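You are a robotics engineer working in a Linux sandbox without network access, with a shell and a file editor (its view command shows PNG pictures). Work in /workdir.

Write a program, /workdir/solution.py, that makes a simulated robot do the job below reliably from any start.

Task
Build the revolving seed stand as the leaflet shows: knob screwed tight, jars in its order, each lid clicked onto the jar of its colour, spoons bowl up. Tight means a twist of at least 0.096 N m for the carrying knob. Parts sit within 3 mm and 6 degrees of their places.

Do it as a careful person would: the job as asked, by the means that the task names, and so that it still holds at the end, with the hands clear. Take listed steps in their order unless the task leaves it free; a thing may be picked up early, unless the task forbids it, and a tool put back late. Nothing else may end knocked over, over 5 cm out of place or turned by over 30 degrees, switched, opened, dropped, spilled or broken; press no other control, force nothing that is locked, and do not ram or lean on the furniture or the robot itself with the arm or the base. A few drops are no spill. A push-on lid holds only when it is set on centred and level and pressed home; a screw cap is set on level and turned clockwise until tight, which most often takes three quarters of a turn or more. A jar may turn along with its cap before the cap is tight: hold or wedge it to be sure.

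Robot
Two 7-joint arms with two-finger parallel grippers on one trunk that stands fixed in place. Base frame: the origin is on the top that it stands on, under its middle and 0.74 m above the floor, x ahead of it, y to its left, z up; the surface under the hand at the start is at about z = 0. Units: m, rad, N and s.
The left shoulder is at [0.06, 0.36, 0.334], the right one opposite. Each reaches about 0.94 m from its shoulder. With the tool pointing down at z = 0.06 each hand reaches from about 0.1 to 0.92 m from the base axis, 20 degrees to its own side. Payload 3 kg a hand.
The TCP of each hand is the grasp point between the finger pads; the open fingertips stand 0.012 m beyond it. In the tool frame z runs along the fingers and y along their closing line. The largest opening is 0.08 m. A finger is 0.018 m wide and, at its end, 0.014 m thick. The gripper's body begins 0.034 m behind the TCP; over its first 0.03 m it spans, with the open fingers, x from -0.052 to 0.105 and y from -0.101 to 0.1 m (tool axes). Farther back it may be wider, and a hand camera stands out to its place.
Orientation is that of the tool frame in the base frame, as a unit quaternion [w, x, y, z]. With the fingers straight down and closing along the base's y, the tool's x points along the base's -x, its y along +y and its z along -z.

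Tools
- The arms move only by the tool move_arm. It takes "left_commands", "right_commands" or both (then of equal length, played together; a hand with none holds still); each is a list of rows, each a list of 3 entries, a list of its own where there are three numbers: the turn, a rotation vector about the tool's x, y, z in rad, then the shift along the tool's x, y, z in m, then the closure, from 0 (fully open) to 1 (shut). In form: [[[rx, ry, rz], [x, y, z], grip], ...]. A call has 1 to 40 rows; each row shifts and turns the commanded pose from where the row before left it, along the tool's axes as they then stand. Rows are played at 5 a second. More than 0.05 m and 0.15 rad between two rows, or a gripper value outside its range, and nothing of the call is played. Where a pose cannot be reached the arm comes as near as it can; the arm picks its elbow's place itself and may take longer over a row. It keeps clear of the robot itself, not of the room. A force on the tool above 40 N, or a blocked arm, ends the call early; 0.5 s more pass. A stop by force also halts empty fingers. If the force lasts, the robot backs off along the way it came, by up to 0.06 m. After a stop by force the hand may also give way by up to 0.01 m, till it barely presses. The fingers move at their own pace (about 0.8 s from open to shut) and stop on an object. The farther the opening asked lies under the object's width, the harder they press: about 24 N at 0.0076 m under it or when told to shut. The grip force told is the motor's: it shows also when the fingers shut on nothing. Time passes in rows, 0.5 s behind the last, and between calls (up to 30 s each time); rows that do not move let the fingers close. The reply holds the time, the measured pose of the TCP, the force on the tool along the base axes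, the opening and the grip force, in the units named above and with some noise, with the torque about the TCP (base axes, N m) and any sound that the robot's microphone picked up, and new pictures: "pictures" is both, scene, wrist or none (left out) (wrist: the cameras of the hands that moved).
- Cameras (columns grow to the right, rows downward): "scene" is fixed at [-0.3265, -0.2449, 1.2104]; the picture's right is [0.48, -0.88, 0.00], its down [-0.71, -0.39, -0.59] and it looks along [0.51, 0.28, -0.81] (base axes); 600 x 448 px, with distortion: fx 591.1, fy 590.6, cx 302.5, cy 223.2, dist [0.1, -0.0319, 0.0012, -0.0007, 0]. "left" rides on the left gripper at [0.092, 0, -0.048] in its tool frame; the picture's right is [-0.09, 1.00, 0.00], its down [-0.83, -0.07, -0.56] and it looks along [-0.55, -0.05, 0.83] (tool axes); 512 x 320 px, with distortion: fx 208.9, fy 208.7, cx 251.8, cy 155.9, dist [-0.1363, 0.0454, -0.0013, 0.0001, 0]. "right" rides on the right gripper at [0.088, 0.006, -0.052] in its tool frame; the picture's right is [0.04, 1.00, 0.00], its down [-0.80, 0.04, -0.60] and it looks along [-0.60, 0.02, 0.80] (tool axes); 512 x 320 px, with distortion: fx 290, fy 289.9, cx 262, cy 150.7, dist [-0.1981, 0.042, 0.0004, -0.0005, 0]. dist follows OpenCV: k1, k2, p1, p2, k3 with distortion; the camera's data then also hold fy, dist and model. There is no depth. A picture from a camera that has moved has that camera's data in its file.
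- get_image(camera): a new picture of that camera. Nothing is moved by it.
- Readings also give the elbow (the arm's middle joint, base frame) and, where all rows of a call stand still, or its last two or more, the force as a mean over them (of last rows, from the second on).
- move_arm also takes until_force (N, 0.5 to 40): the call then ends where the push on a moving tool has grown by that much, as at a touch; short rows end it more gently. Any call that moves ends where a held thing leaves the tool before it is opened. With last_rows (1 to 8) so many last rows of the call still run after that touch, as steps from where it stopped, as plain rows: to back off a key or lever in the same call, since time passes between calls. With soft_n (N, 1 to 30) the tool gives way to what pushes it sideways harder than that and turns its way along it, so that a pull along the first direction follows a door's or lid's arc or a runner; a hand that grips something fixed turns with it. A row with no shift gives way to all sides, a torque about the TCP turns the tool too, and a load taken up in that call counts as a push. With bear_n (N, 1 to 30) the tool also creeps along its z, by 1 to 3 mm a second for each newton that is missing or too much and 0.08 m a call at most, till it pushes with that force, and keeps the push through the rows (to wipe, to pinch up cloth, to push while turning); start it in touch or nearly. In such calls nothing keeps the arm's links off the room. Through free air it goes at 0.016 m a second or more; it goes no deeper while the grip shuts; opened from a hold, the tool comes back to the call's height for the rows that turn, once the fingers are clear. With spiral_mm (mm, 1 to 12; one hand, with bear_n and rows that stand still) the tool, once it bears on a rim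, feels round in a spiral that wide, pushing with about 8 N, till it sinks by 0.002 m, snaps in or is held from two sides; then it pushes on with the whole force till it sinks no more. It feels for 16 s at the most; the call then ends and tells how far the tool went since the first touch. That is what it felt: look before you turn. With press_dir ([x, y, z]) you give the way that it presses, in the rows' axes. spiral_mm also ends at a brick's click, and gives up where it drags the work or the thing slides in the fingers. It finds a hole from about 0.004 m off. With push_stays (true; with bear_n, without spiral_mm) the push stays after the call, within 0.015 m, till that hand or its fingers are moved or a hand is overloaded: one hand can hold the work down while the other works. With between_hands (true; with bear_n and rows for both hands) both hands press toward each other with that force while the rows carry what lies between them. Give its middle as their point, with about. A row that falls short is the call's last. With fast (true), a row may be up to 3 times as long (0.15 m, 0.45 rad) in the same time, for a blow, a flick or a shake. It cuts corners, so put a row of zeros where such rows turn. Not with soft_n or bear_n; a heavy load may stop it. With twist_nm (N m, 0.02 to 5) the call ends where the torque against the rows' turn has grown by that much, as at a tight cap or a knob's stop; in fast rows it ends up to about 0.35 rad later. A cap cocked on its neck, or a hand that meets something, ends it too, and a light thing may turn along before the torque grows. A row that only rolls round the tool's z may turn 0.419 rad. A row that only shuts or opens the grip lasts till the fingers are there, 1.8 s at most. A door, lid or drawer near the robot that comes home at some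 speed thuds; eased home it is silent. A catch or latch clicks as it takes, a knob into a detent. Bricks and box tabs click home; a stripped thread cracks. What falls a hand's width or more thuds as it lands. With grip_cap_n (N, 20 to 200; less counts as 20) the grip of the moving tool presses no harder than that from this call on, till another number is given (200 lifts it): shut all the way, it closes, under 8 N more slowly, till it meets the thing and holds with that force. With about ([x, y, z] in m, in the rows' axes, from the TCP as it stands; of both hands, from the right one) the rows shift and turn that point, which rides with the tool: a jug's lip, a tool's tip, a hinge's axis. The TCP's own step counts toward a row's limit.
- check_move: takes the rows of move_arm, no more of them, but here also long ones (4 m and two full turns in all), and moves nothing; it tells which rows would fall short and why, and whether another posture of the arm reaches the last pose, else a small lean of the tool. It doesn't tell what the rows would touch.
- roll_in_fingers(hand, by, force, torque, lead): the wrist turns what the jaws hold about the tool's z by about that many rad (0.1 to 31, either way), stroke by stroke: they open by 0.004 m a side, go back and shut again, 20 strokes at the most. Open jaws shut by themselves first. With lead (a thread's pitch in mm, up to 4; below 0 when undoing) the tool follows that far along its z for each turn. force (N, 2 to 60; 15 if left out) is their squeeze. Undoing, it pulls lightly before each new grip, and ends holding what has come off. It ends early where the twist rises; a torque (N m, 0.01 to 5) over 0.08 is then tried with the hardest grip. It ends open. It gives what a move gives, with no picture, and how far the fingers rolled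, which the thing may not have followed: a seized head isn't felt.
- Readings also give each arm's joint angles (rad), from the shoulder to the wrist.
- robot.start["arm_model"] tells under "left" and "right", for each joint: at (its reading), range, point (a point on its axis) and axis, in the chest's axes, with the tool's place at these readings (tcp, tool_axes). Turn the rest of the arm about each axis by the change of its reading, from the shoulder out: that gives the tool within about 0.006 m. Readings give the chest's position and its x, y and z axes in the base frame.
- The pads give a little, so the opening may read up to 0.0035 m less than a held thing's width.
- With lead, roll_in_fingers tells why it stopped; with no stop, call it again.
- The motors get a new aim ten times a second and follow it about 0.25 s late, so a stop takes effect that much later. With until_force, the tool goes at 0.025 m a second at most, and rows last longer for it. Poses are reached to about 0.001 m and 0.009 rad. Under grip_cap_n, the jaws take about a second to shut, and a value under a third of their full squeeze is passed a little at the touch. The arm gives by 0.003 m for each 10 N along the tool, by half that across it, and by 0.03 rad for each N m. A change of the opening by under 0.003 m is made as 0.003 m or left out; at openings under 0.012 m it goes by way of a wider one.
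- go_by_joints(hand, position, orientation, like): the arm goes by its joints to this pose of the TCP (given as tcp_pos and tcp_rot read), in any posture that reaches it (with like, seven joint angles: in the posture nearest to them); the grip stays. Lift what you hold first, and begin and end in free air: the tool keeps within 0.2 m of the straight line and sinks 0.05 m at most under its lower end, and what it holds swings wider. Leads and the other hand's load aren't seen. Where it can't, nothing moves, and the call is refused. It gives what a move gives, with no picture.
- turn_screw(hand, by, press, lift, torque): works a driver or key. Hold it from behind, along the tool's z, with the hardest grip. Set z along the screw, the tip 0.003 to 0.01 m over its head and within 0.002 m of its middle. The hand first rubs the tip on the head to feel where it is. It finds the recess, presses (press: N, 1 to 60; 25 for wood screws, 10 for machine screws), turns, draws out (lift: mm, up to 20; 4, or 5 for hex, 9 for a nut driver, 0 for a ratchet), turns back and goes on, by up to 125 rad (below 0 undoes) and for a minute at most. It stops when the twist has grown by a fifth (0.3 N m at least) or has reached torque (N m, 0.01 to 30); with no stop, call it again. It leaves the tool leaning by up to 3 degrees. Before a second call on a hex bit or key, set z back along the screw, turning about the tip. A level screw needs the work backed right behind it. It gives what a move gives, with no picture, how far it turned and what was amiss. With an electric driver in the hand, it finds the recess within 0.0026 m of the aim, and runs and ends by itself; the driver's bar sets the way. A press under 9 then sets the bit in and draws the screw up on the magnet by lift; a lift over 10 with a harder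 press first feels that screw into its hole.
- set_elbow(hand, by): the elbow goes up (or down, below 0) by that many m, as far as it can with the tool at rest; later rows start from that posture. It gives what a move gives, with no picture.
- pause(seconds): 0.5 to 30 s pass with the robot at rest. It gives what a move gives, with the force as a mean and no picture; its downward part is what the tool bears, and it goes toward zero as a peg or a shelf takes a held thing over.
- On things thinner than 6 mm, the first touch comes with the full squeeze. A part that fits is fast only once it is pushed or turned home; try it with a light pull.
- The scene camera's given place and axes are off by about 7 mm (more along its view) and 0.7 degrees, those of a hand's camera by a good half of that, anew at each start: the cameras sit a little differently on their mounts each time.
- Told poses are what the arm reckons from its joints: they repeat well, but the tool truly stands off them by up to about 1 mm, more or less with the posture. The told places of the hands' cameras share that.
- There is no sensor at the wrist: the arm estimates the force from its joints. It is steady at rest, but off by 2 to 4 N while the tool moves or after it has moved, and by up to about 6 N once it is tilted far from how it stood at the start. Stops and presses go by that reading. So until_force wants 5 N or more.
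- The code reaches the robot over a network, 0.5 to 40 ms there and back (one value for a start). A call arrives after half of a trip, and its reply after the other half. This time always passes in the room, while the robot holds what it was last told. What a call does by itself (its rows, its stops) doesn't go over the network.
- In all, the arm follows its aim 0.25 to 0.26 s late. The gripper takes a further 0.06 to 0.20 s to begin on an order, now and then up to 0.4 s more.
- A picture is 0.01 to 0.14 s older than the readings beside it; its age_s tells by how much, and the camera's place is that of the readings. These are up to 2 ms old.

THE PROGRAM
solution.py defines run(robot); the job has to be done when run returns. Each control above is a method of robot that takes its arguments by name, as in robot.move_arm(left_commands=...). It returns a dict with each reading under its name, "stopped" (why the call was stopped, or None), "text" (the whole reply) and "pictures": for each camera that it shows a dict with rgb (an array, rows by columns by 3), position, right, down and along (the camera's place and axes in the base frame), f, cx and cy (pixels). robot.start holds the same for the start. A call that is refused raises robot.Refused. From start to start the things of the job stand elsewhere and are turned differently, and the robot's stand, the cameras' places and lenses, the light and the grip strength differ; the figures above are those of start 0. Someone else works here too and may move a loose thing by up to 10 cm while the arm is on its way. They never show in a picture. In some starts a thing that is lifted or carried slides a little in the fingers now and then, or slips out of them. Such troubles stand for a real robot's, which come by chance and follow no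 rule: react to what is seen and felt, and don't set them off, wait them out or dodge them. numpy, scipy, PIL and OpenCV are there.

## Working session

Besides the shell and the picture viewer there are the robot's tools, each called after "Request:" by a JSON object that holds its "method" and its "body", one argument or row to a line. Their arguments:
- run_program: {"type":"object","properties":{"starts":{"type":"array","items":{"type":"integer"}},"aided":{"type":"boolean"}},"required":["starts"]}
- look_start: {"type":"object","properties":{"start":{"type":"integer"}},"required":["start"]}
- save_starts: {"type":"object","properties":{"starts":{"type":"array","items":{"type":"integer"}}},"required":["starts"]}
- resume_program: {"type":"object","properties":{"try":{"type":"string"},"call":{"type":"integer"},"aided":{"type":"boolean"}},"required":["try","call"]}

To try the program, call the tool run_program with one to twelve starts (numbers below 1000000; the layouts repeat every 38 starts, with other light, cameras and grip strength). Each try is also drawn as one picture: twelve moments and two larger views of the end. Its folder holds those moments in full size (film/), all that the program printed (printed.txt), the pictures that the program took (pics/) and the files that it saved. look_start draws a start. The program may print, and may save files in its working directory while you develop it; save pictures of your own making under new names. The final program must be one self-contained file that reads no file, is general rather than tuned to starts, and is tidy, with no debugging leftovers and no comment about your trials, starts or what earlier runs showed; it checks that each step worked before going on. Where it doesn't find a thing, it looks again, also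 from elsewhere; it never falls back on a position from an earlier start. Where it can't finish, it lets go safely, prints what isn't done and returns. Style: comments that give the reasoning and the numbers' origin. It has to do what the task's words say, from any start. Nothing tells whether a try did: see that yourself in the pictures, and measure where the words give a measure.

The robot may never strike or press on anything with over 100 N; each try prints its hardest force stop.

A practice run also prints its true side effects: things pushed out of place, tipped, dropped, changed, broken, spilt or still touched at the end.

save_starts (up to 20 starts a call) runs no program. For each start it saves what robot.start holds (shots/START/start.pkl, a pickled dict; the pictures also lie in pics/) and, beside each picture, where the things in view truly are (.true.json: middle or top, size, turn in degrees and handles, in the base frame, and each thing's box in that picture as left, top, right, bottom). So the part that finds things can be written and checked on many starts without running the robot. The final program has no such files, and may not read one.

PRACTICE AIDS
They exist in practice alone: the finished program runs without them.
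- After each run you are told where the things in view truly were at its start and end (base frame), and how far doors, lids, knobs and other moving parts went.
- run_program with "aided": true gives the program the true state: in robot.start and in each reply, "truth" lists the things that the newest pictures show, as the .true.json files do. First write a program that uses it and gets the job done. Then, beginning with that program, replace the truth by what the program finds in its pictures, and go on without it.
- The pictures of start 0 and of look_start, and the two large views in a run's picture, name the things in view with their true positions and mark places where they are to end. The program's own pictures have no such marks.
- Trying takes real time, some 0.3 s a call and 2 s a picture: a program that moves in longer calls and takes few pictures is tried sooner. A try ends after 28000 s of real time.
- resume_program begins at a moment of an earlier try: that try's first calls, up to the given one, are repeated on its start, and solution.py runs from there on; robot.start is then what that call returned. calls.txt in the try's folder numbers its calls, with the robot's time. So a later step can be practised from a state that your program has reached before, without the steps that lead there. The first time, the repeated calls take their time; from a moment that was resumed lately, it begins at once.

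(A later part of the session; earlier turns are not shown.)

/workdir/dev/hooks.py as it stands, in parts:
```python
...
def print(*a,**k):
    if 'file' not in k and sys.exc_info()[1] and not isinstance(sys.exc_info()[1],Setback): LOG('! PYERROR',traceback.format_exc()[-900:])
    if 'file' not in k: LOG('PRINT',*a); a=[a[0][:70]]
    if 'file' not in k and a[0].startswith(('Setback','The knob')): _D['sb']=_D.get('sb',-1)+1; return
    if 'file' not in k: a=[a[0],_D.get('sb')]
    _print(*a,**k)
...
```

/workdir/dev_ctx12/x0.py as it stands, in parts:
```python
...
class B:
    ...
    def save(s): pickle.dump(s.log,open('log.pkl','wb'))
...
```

View /tmp/last_110.png

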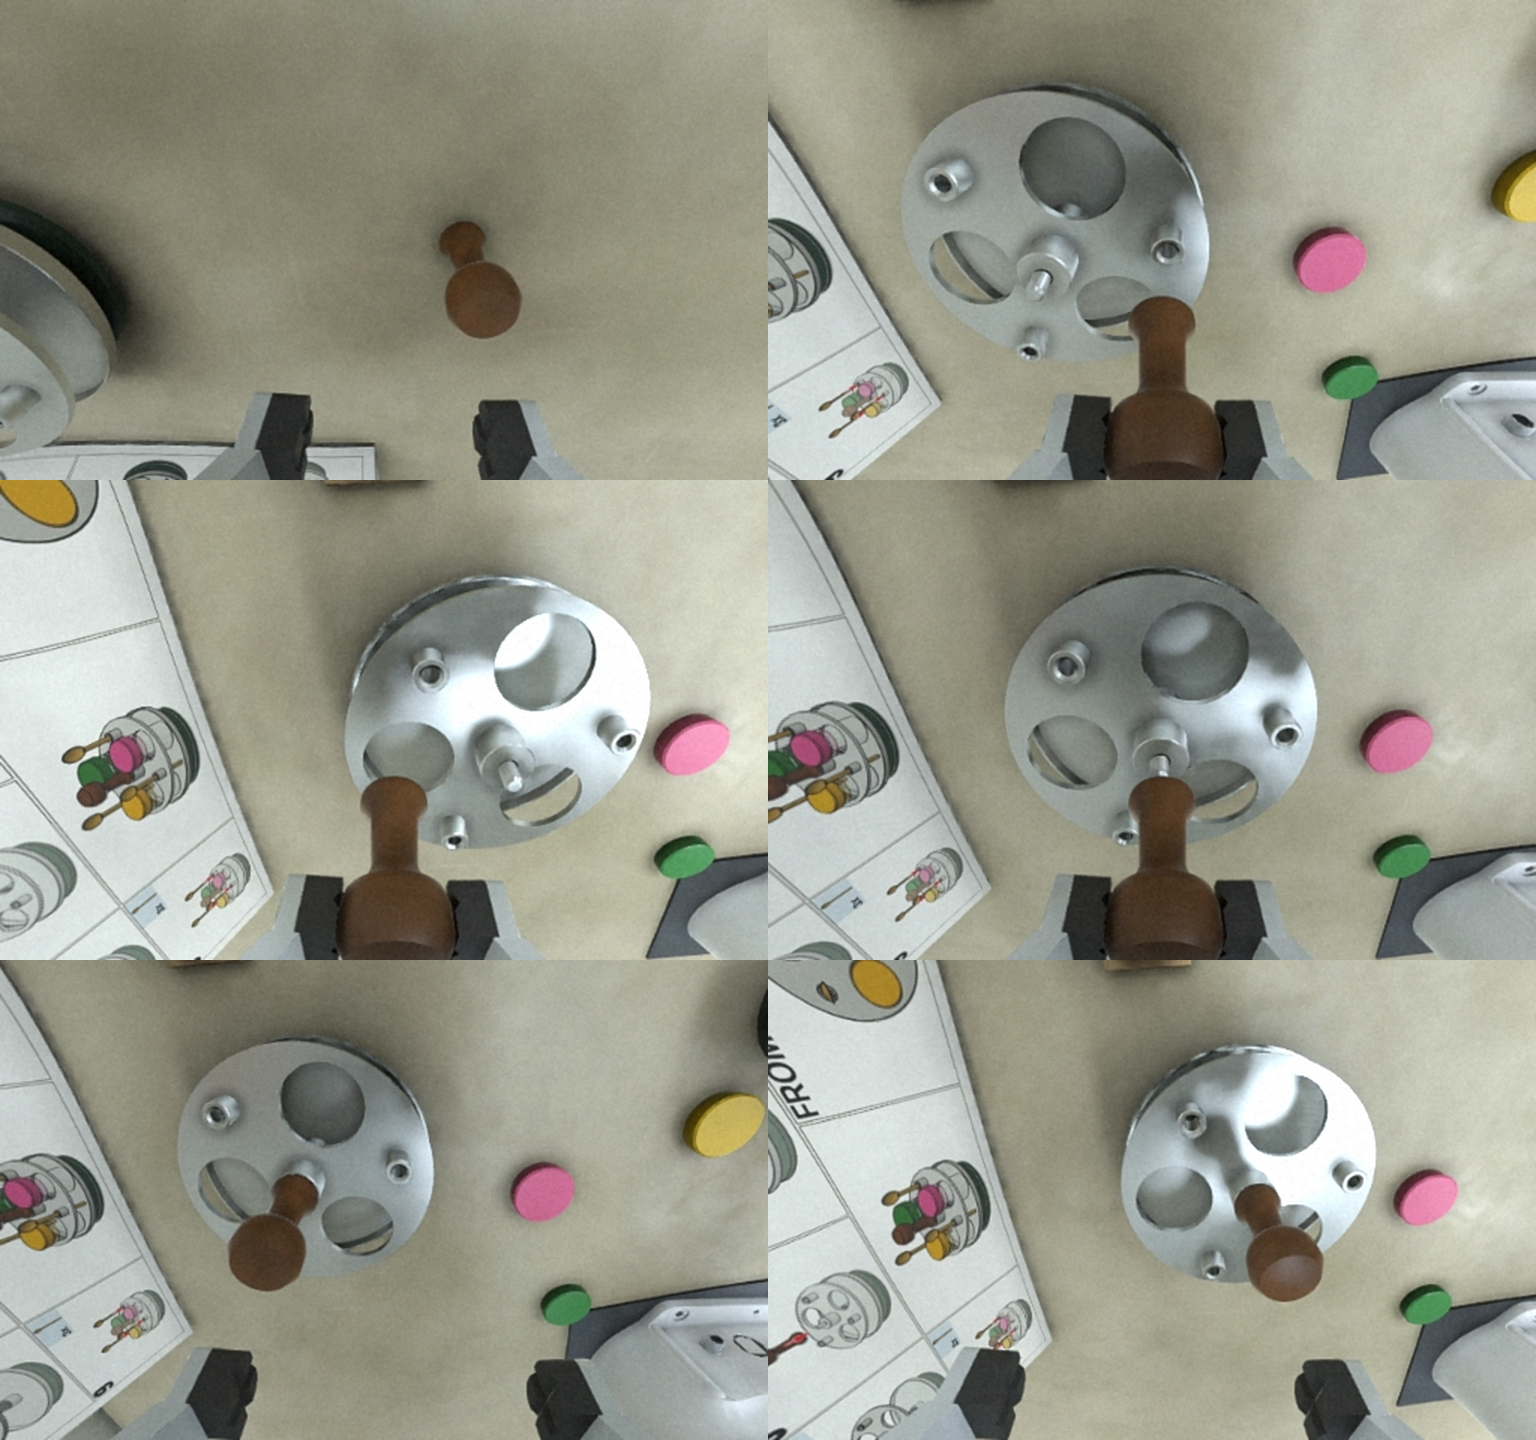

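View /tmp/last_121.png

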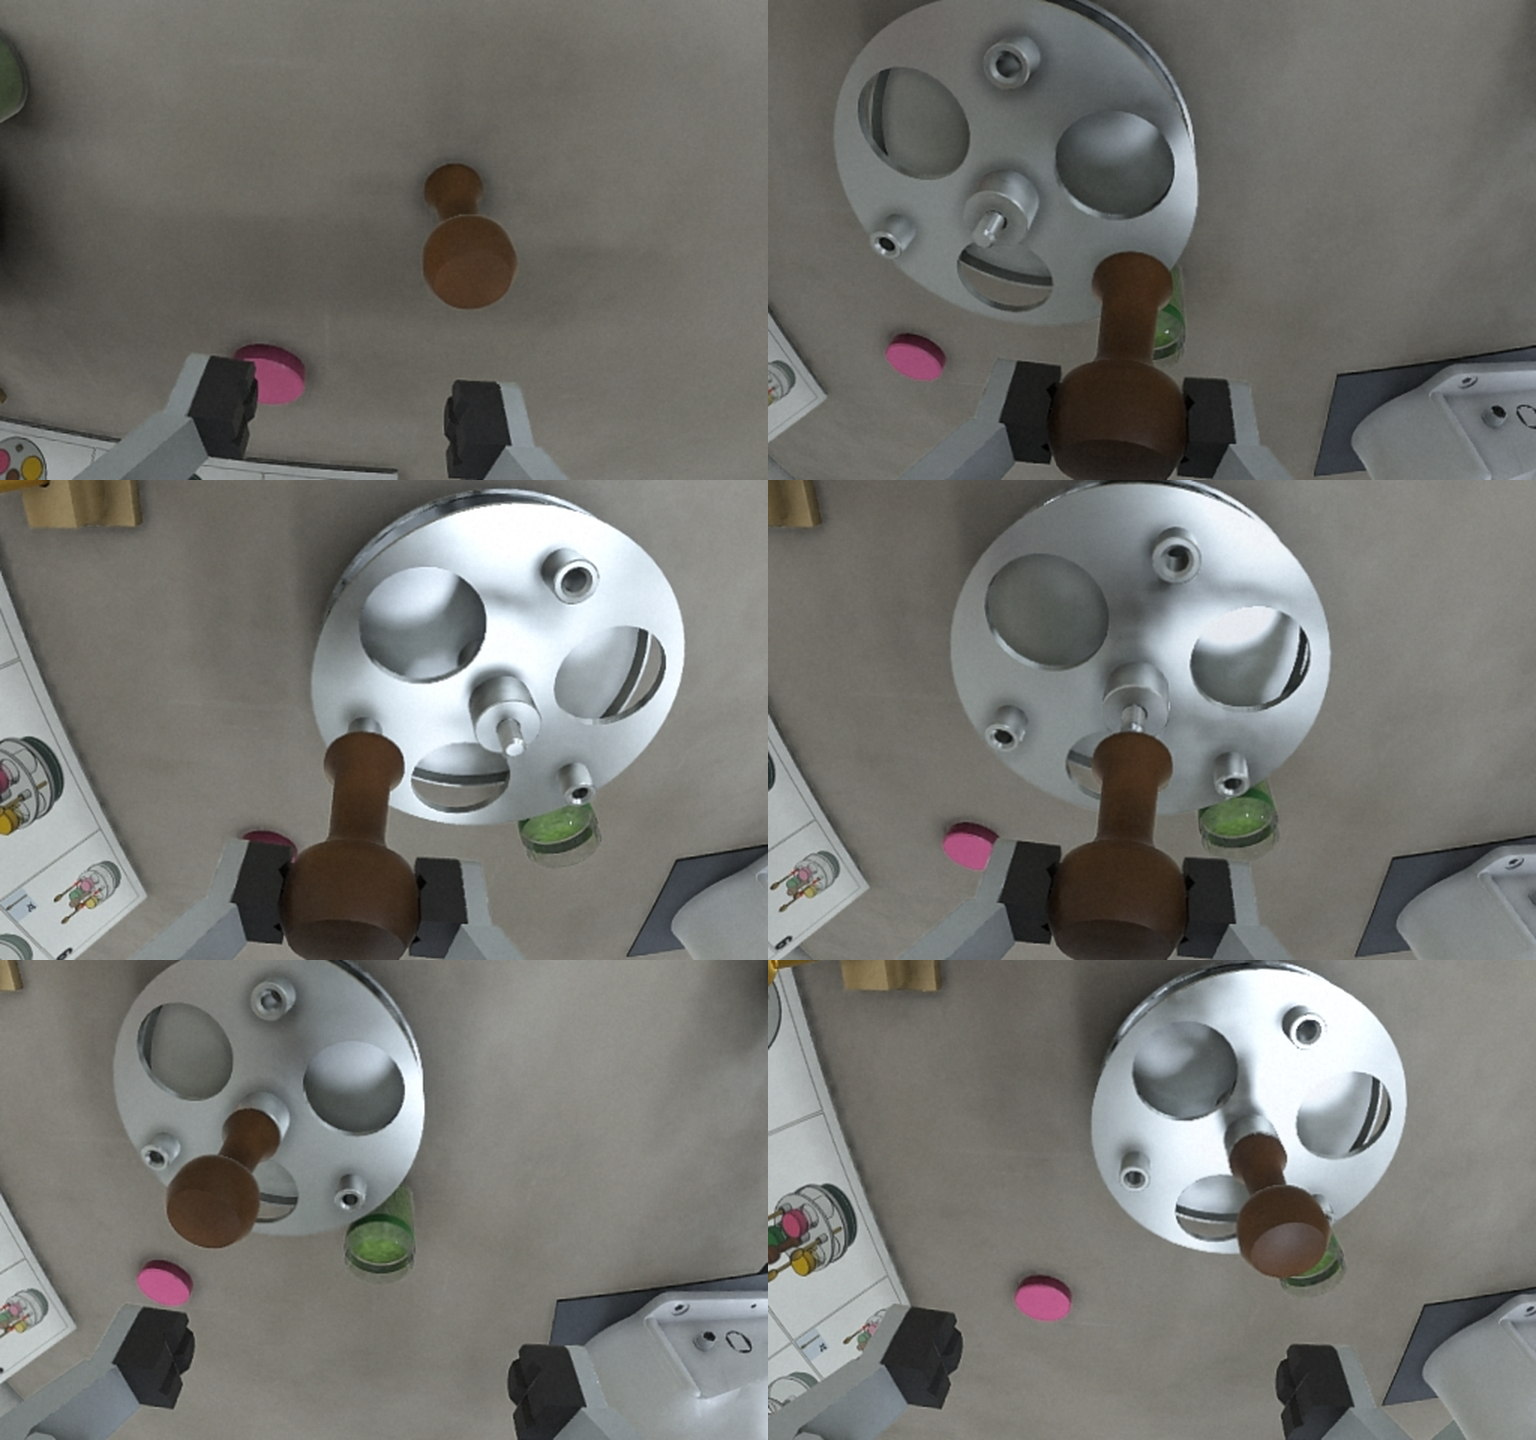

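```bash
cd /workdir && python - <<'E'
import glob,os
from PIL import Image, ImageDraw
def pics(s):
    return sorted([f for f in glob.glob(f'runs/060_start{s}/pics/*') if not f.endswith('.json')],key=lambda f:int(os.path.basename(f).split('_')[0]))
W=Image.new('RGB',(768*2,480*3))
for c,s in enumerate((110,121)):
    fs=pics(s)[-3:]; print(fs)
    for i,f in enumerate(fs):
        im=Image.open(f).convert('RGB').resize((768,480),Image.LANCZOS)
        ImageDraw.Draw(im).text((5,5),f,fill=(255,0,0))
        W.paste(im,(c*768,i*480))
W.save('/tmp/end_two.png')
S=[105,106,107,109,110,112,114,115,117,118,119,121]
W=Image.new('RGB',(512*3,320*4))
for i,s in enumerate(S):
    f=pics(s)[-1]
    im=Image.open(f).convert('RGB').resize((512,320))
    ImageDraw.Draw(im).text((5,5),f,fill=(255,0,0))
    W.paste(im,((i%3)*512,(i//3)*320))
W.save('/tmp/end_all.png')
E
for d in runs/060_*; do echo == $d; cmp -s $d/solution.py solution.py && echo "(same program)"; cat $d/printed.txt; done
```

```text
['runs/060_start110/pics/2270_left.png', 'runs/060_start110/pics/2279_right.png', 'runs/060_start110/pics/2282_right.png']
['runs/060_start121/pics/1840_left.png', 'runs/060_start121/pics/1851_right.png', 'runs/060_start121/pics/1854_right.png']
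== runs/060_start105
(same program)
Setback: the hand met something on its way to the bearing.
Setback: no hand can get a close look.
The knob is tight: it bore 0.23 N m.
The stand is built.
== runs/060_start106
(same program)
The knob is tight: it bore 0.22 N m.
Setback: the left arm finds no clear way.
The stand is built.
== runs/060_start107
(same program)
The knob is tight: it bore 0.21 N m.
Setback: the pink lid isn't where it was.
The stand is built.
== runs/060_start109
(same program)
Setback: the stand isn't where it was.
The knob is tight: it bore 0.16 N m.
The stand is built.
== runs/060_start110
(same program)
Setback: the plate slipped out of the fingers.
The knob is tight: it bore 0.15 N m.
Setback: the spoon 3 slipped out of the fingers.
Setback: the spoon 3 slipped out of the fingers.
The stand is built.
== runs/060_start112
(same program)
Setback: the plate slipped out of the fingers.
The knob is tight: it bore 0.22 N m.
The stand is built.
== runs/060_start114
(same program)
The knob is tight: it bore 0.14 N m.
Setback: the pink lid isn't where it was.
The stand is built.
== runs/060_start115
(same program)
Setback: the hand met something on its way to the dish.
The knob is tight: it bore 0.24 N m.
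The stand is built.
== runs/060_start117
(same program)
Setback: the bearing isn't home.
The knob is tight: it bore 0.15 N m.
Setback: the green jar slipped out of the fingers.
Setback: the green lid slipped out of the fingers.
Setback: the fingers missed the green lid.
Setback: the green lid isn't where it was.
The stand is built.
== runs/060_start118
(same program)
Setback: the bearing slipped out of the fingers.
The knob is tight: it bore 0.32 N m.
The stand is built.
== runs/060_start119
(same program)
The knob is tight: it bore 0.32 N m.
Setback: the yellow jar slipped out of the fingers.
Setback: the yellow jar slipped out of the fingers.
Setback: the left arm stopped in row 2 (left hand): the arm was blocked (hand on something outside).
Setback: the yellow jar slipped out of the fingers.
The stand is built.
== runs/060_start121
(same program)
Setback: the knob isn't where it was.
The knob is tight: it bore 0.24 N m.
The stand is built.
```

View /tmp/end_two.png

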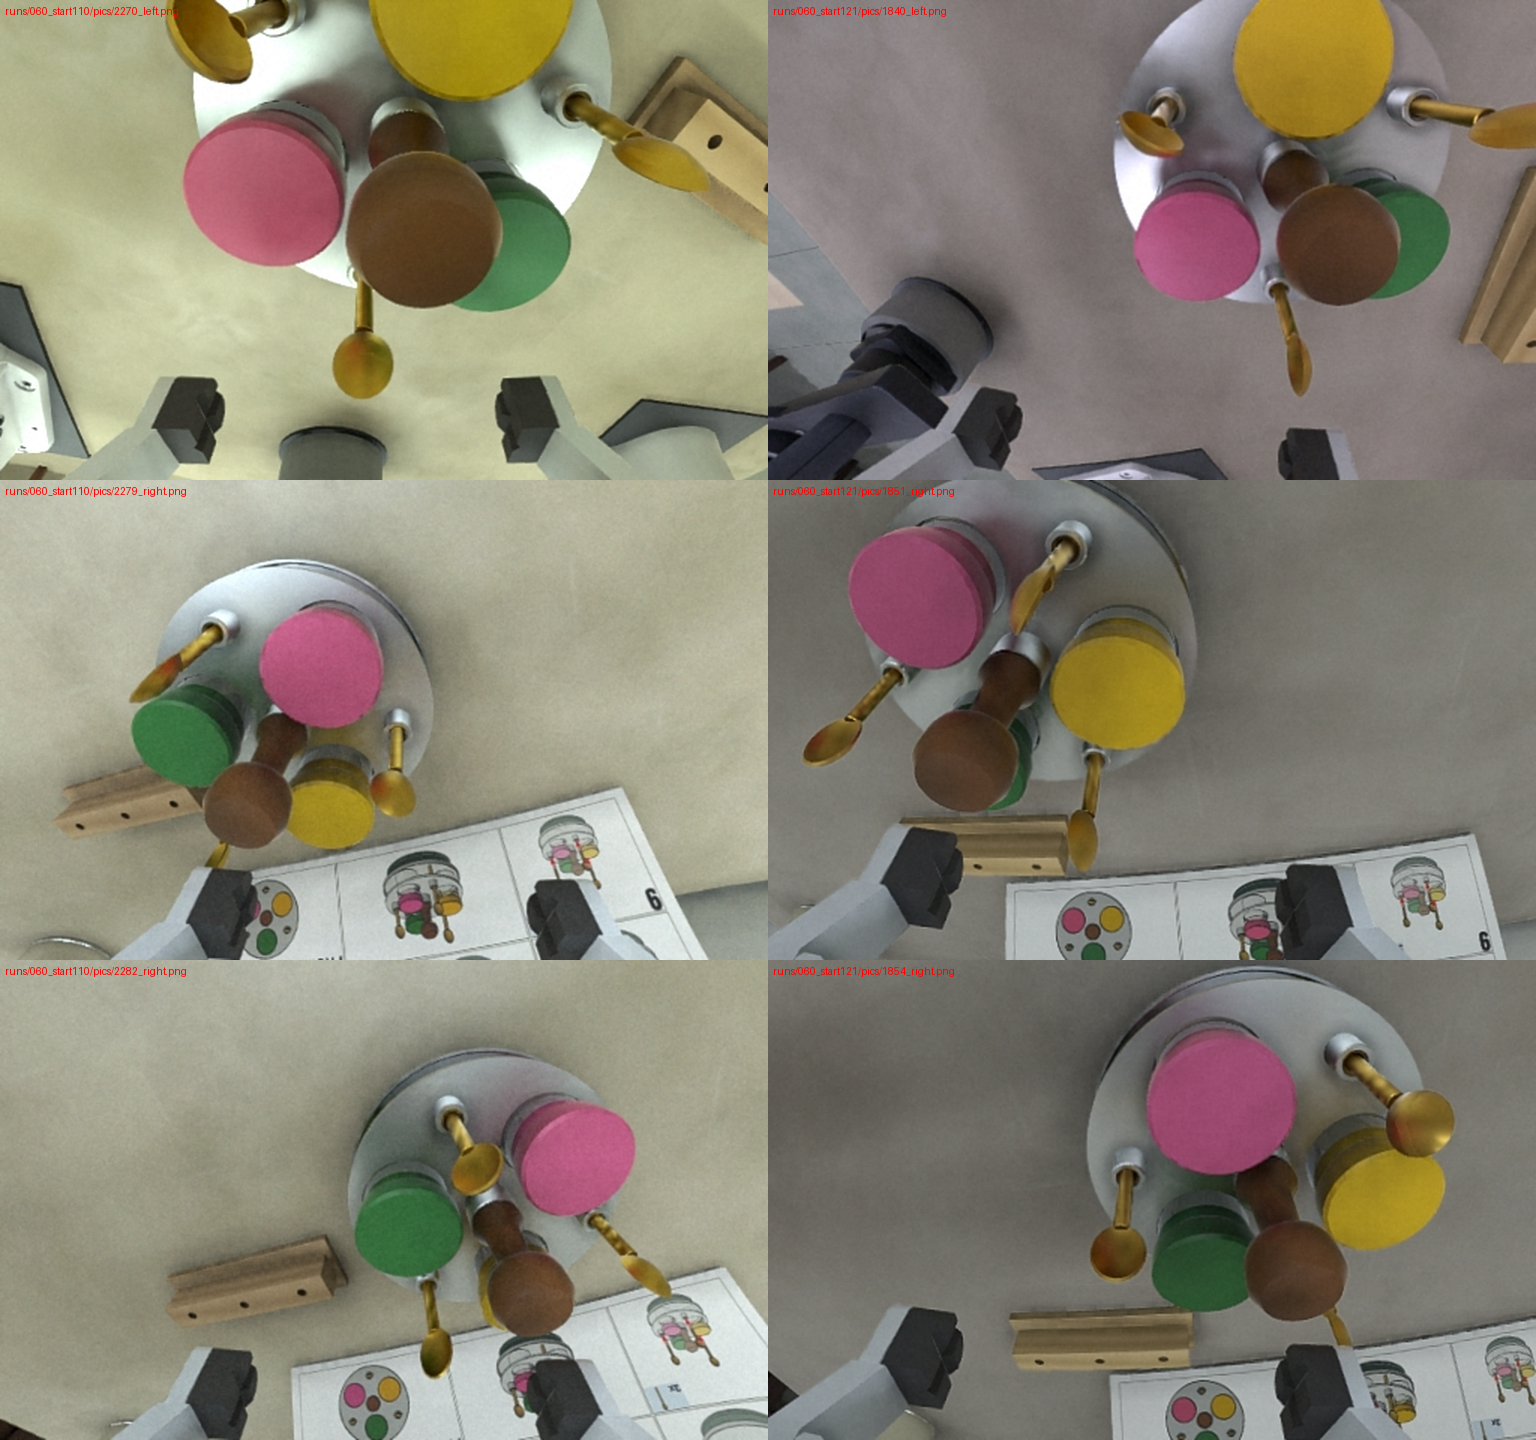

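View /tmp/end_all.png

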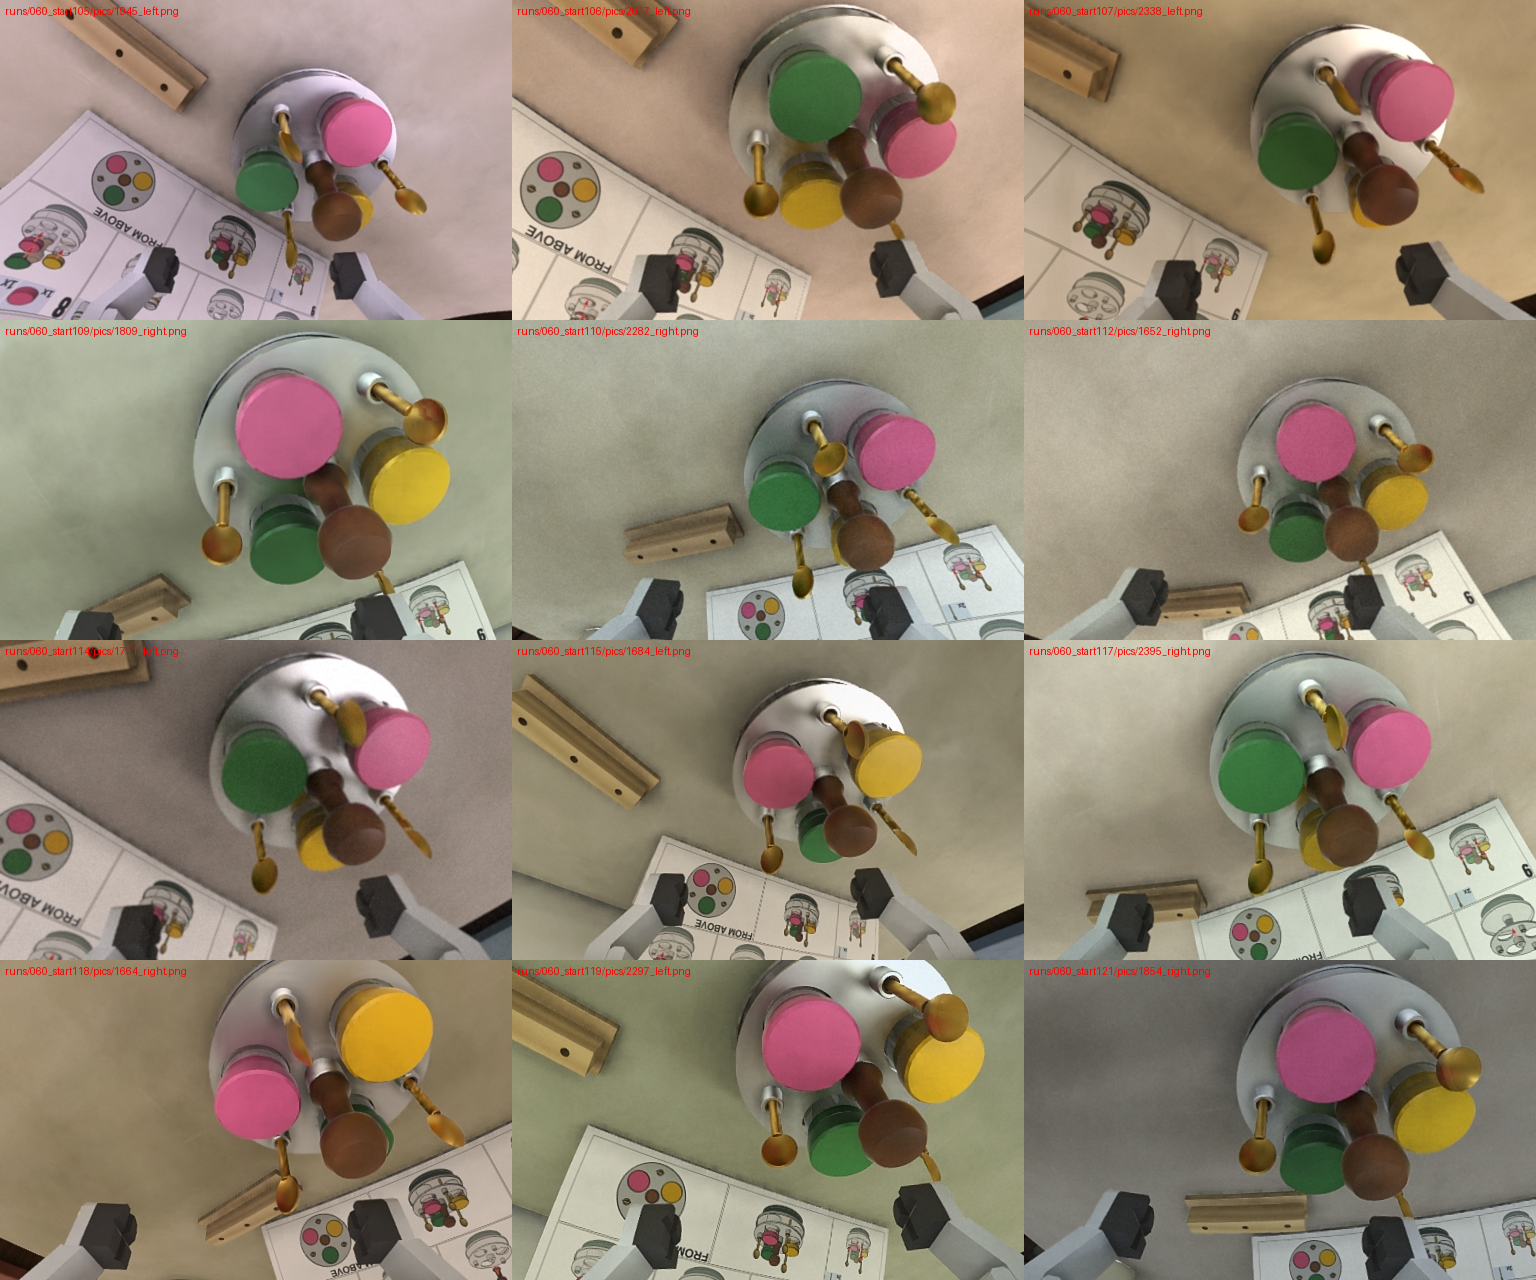

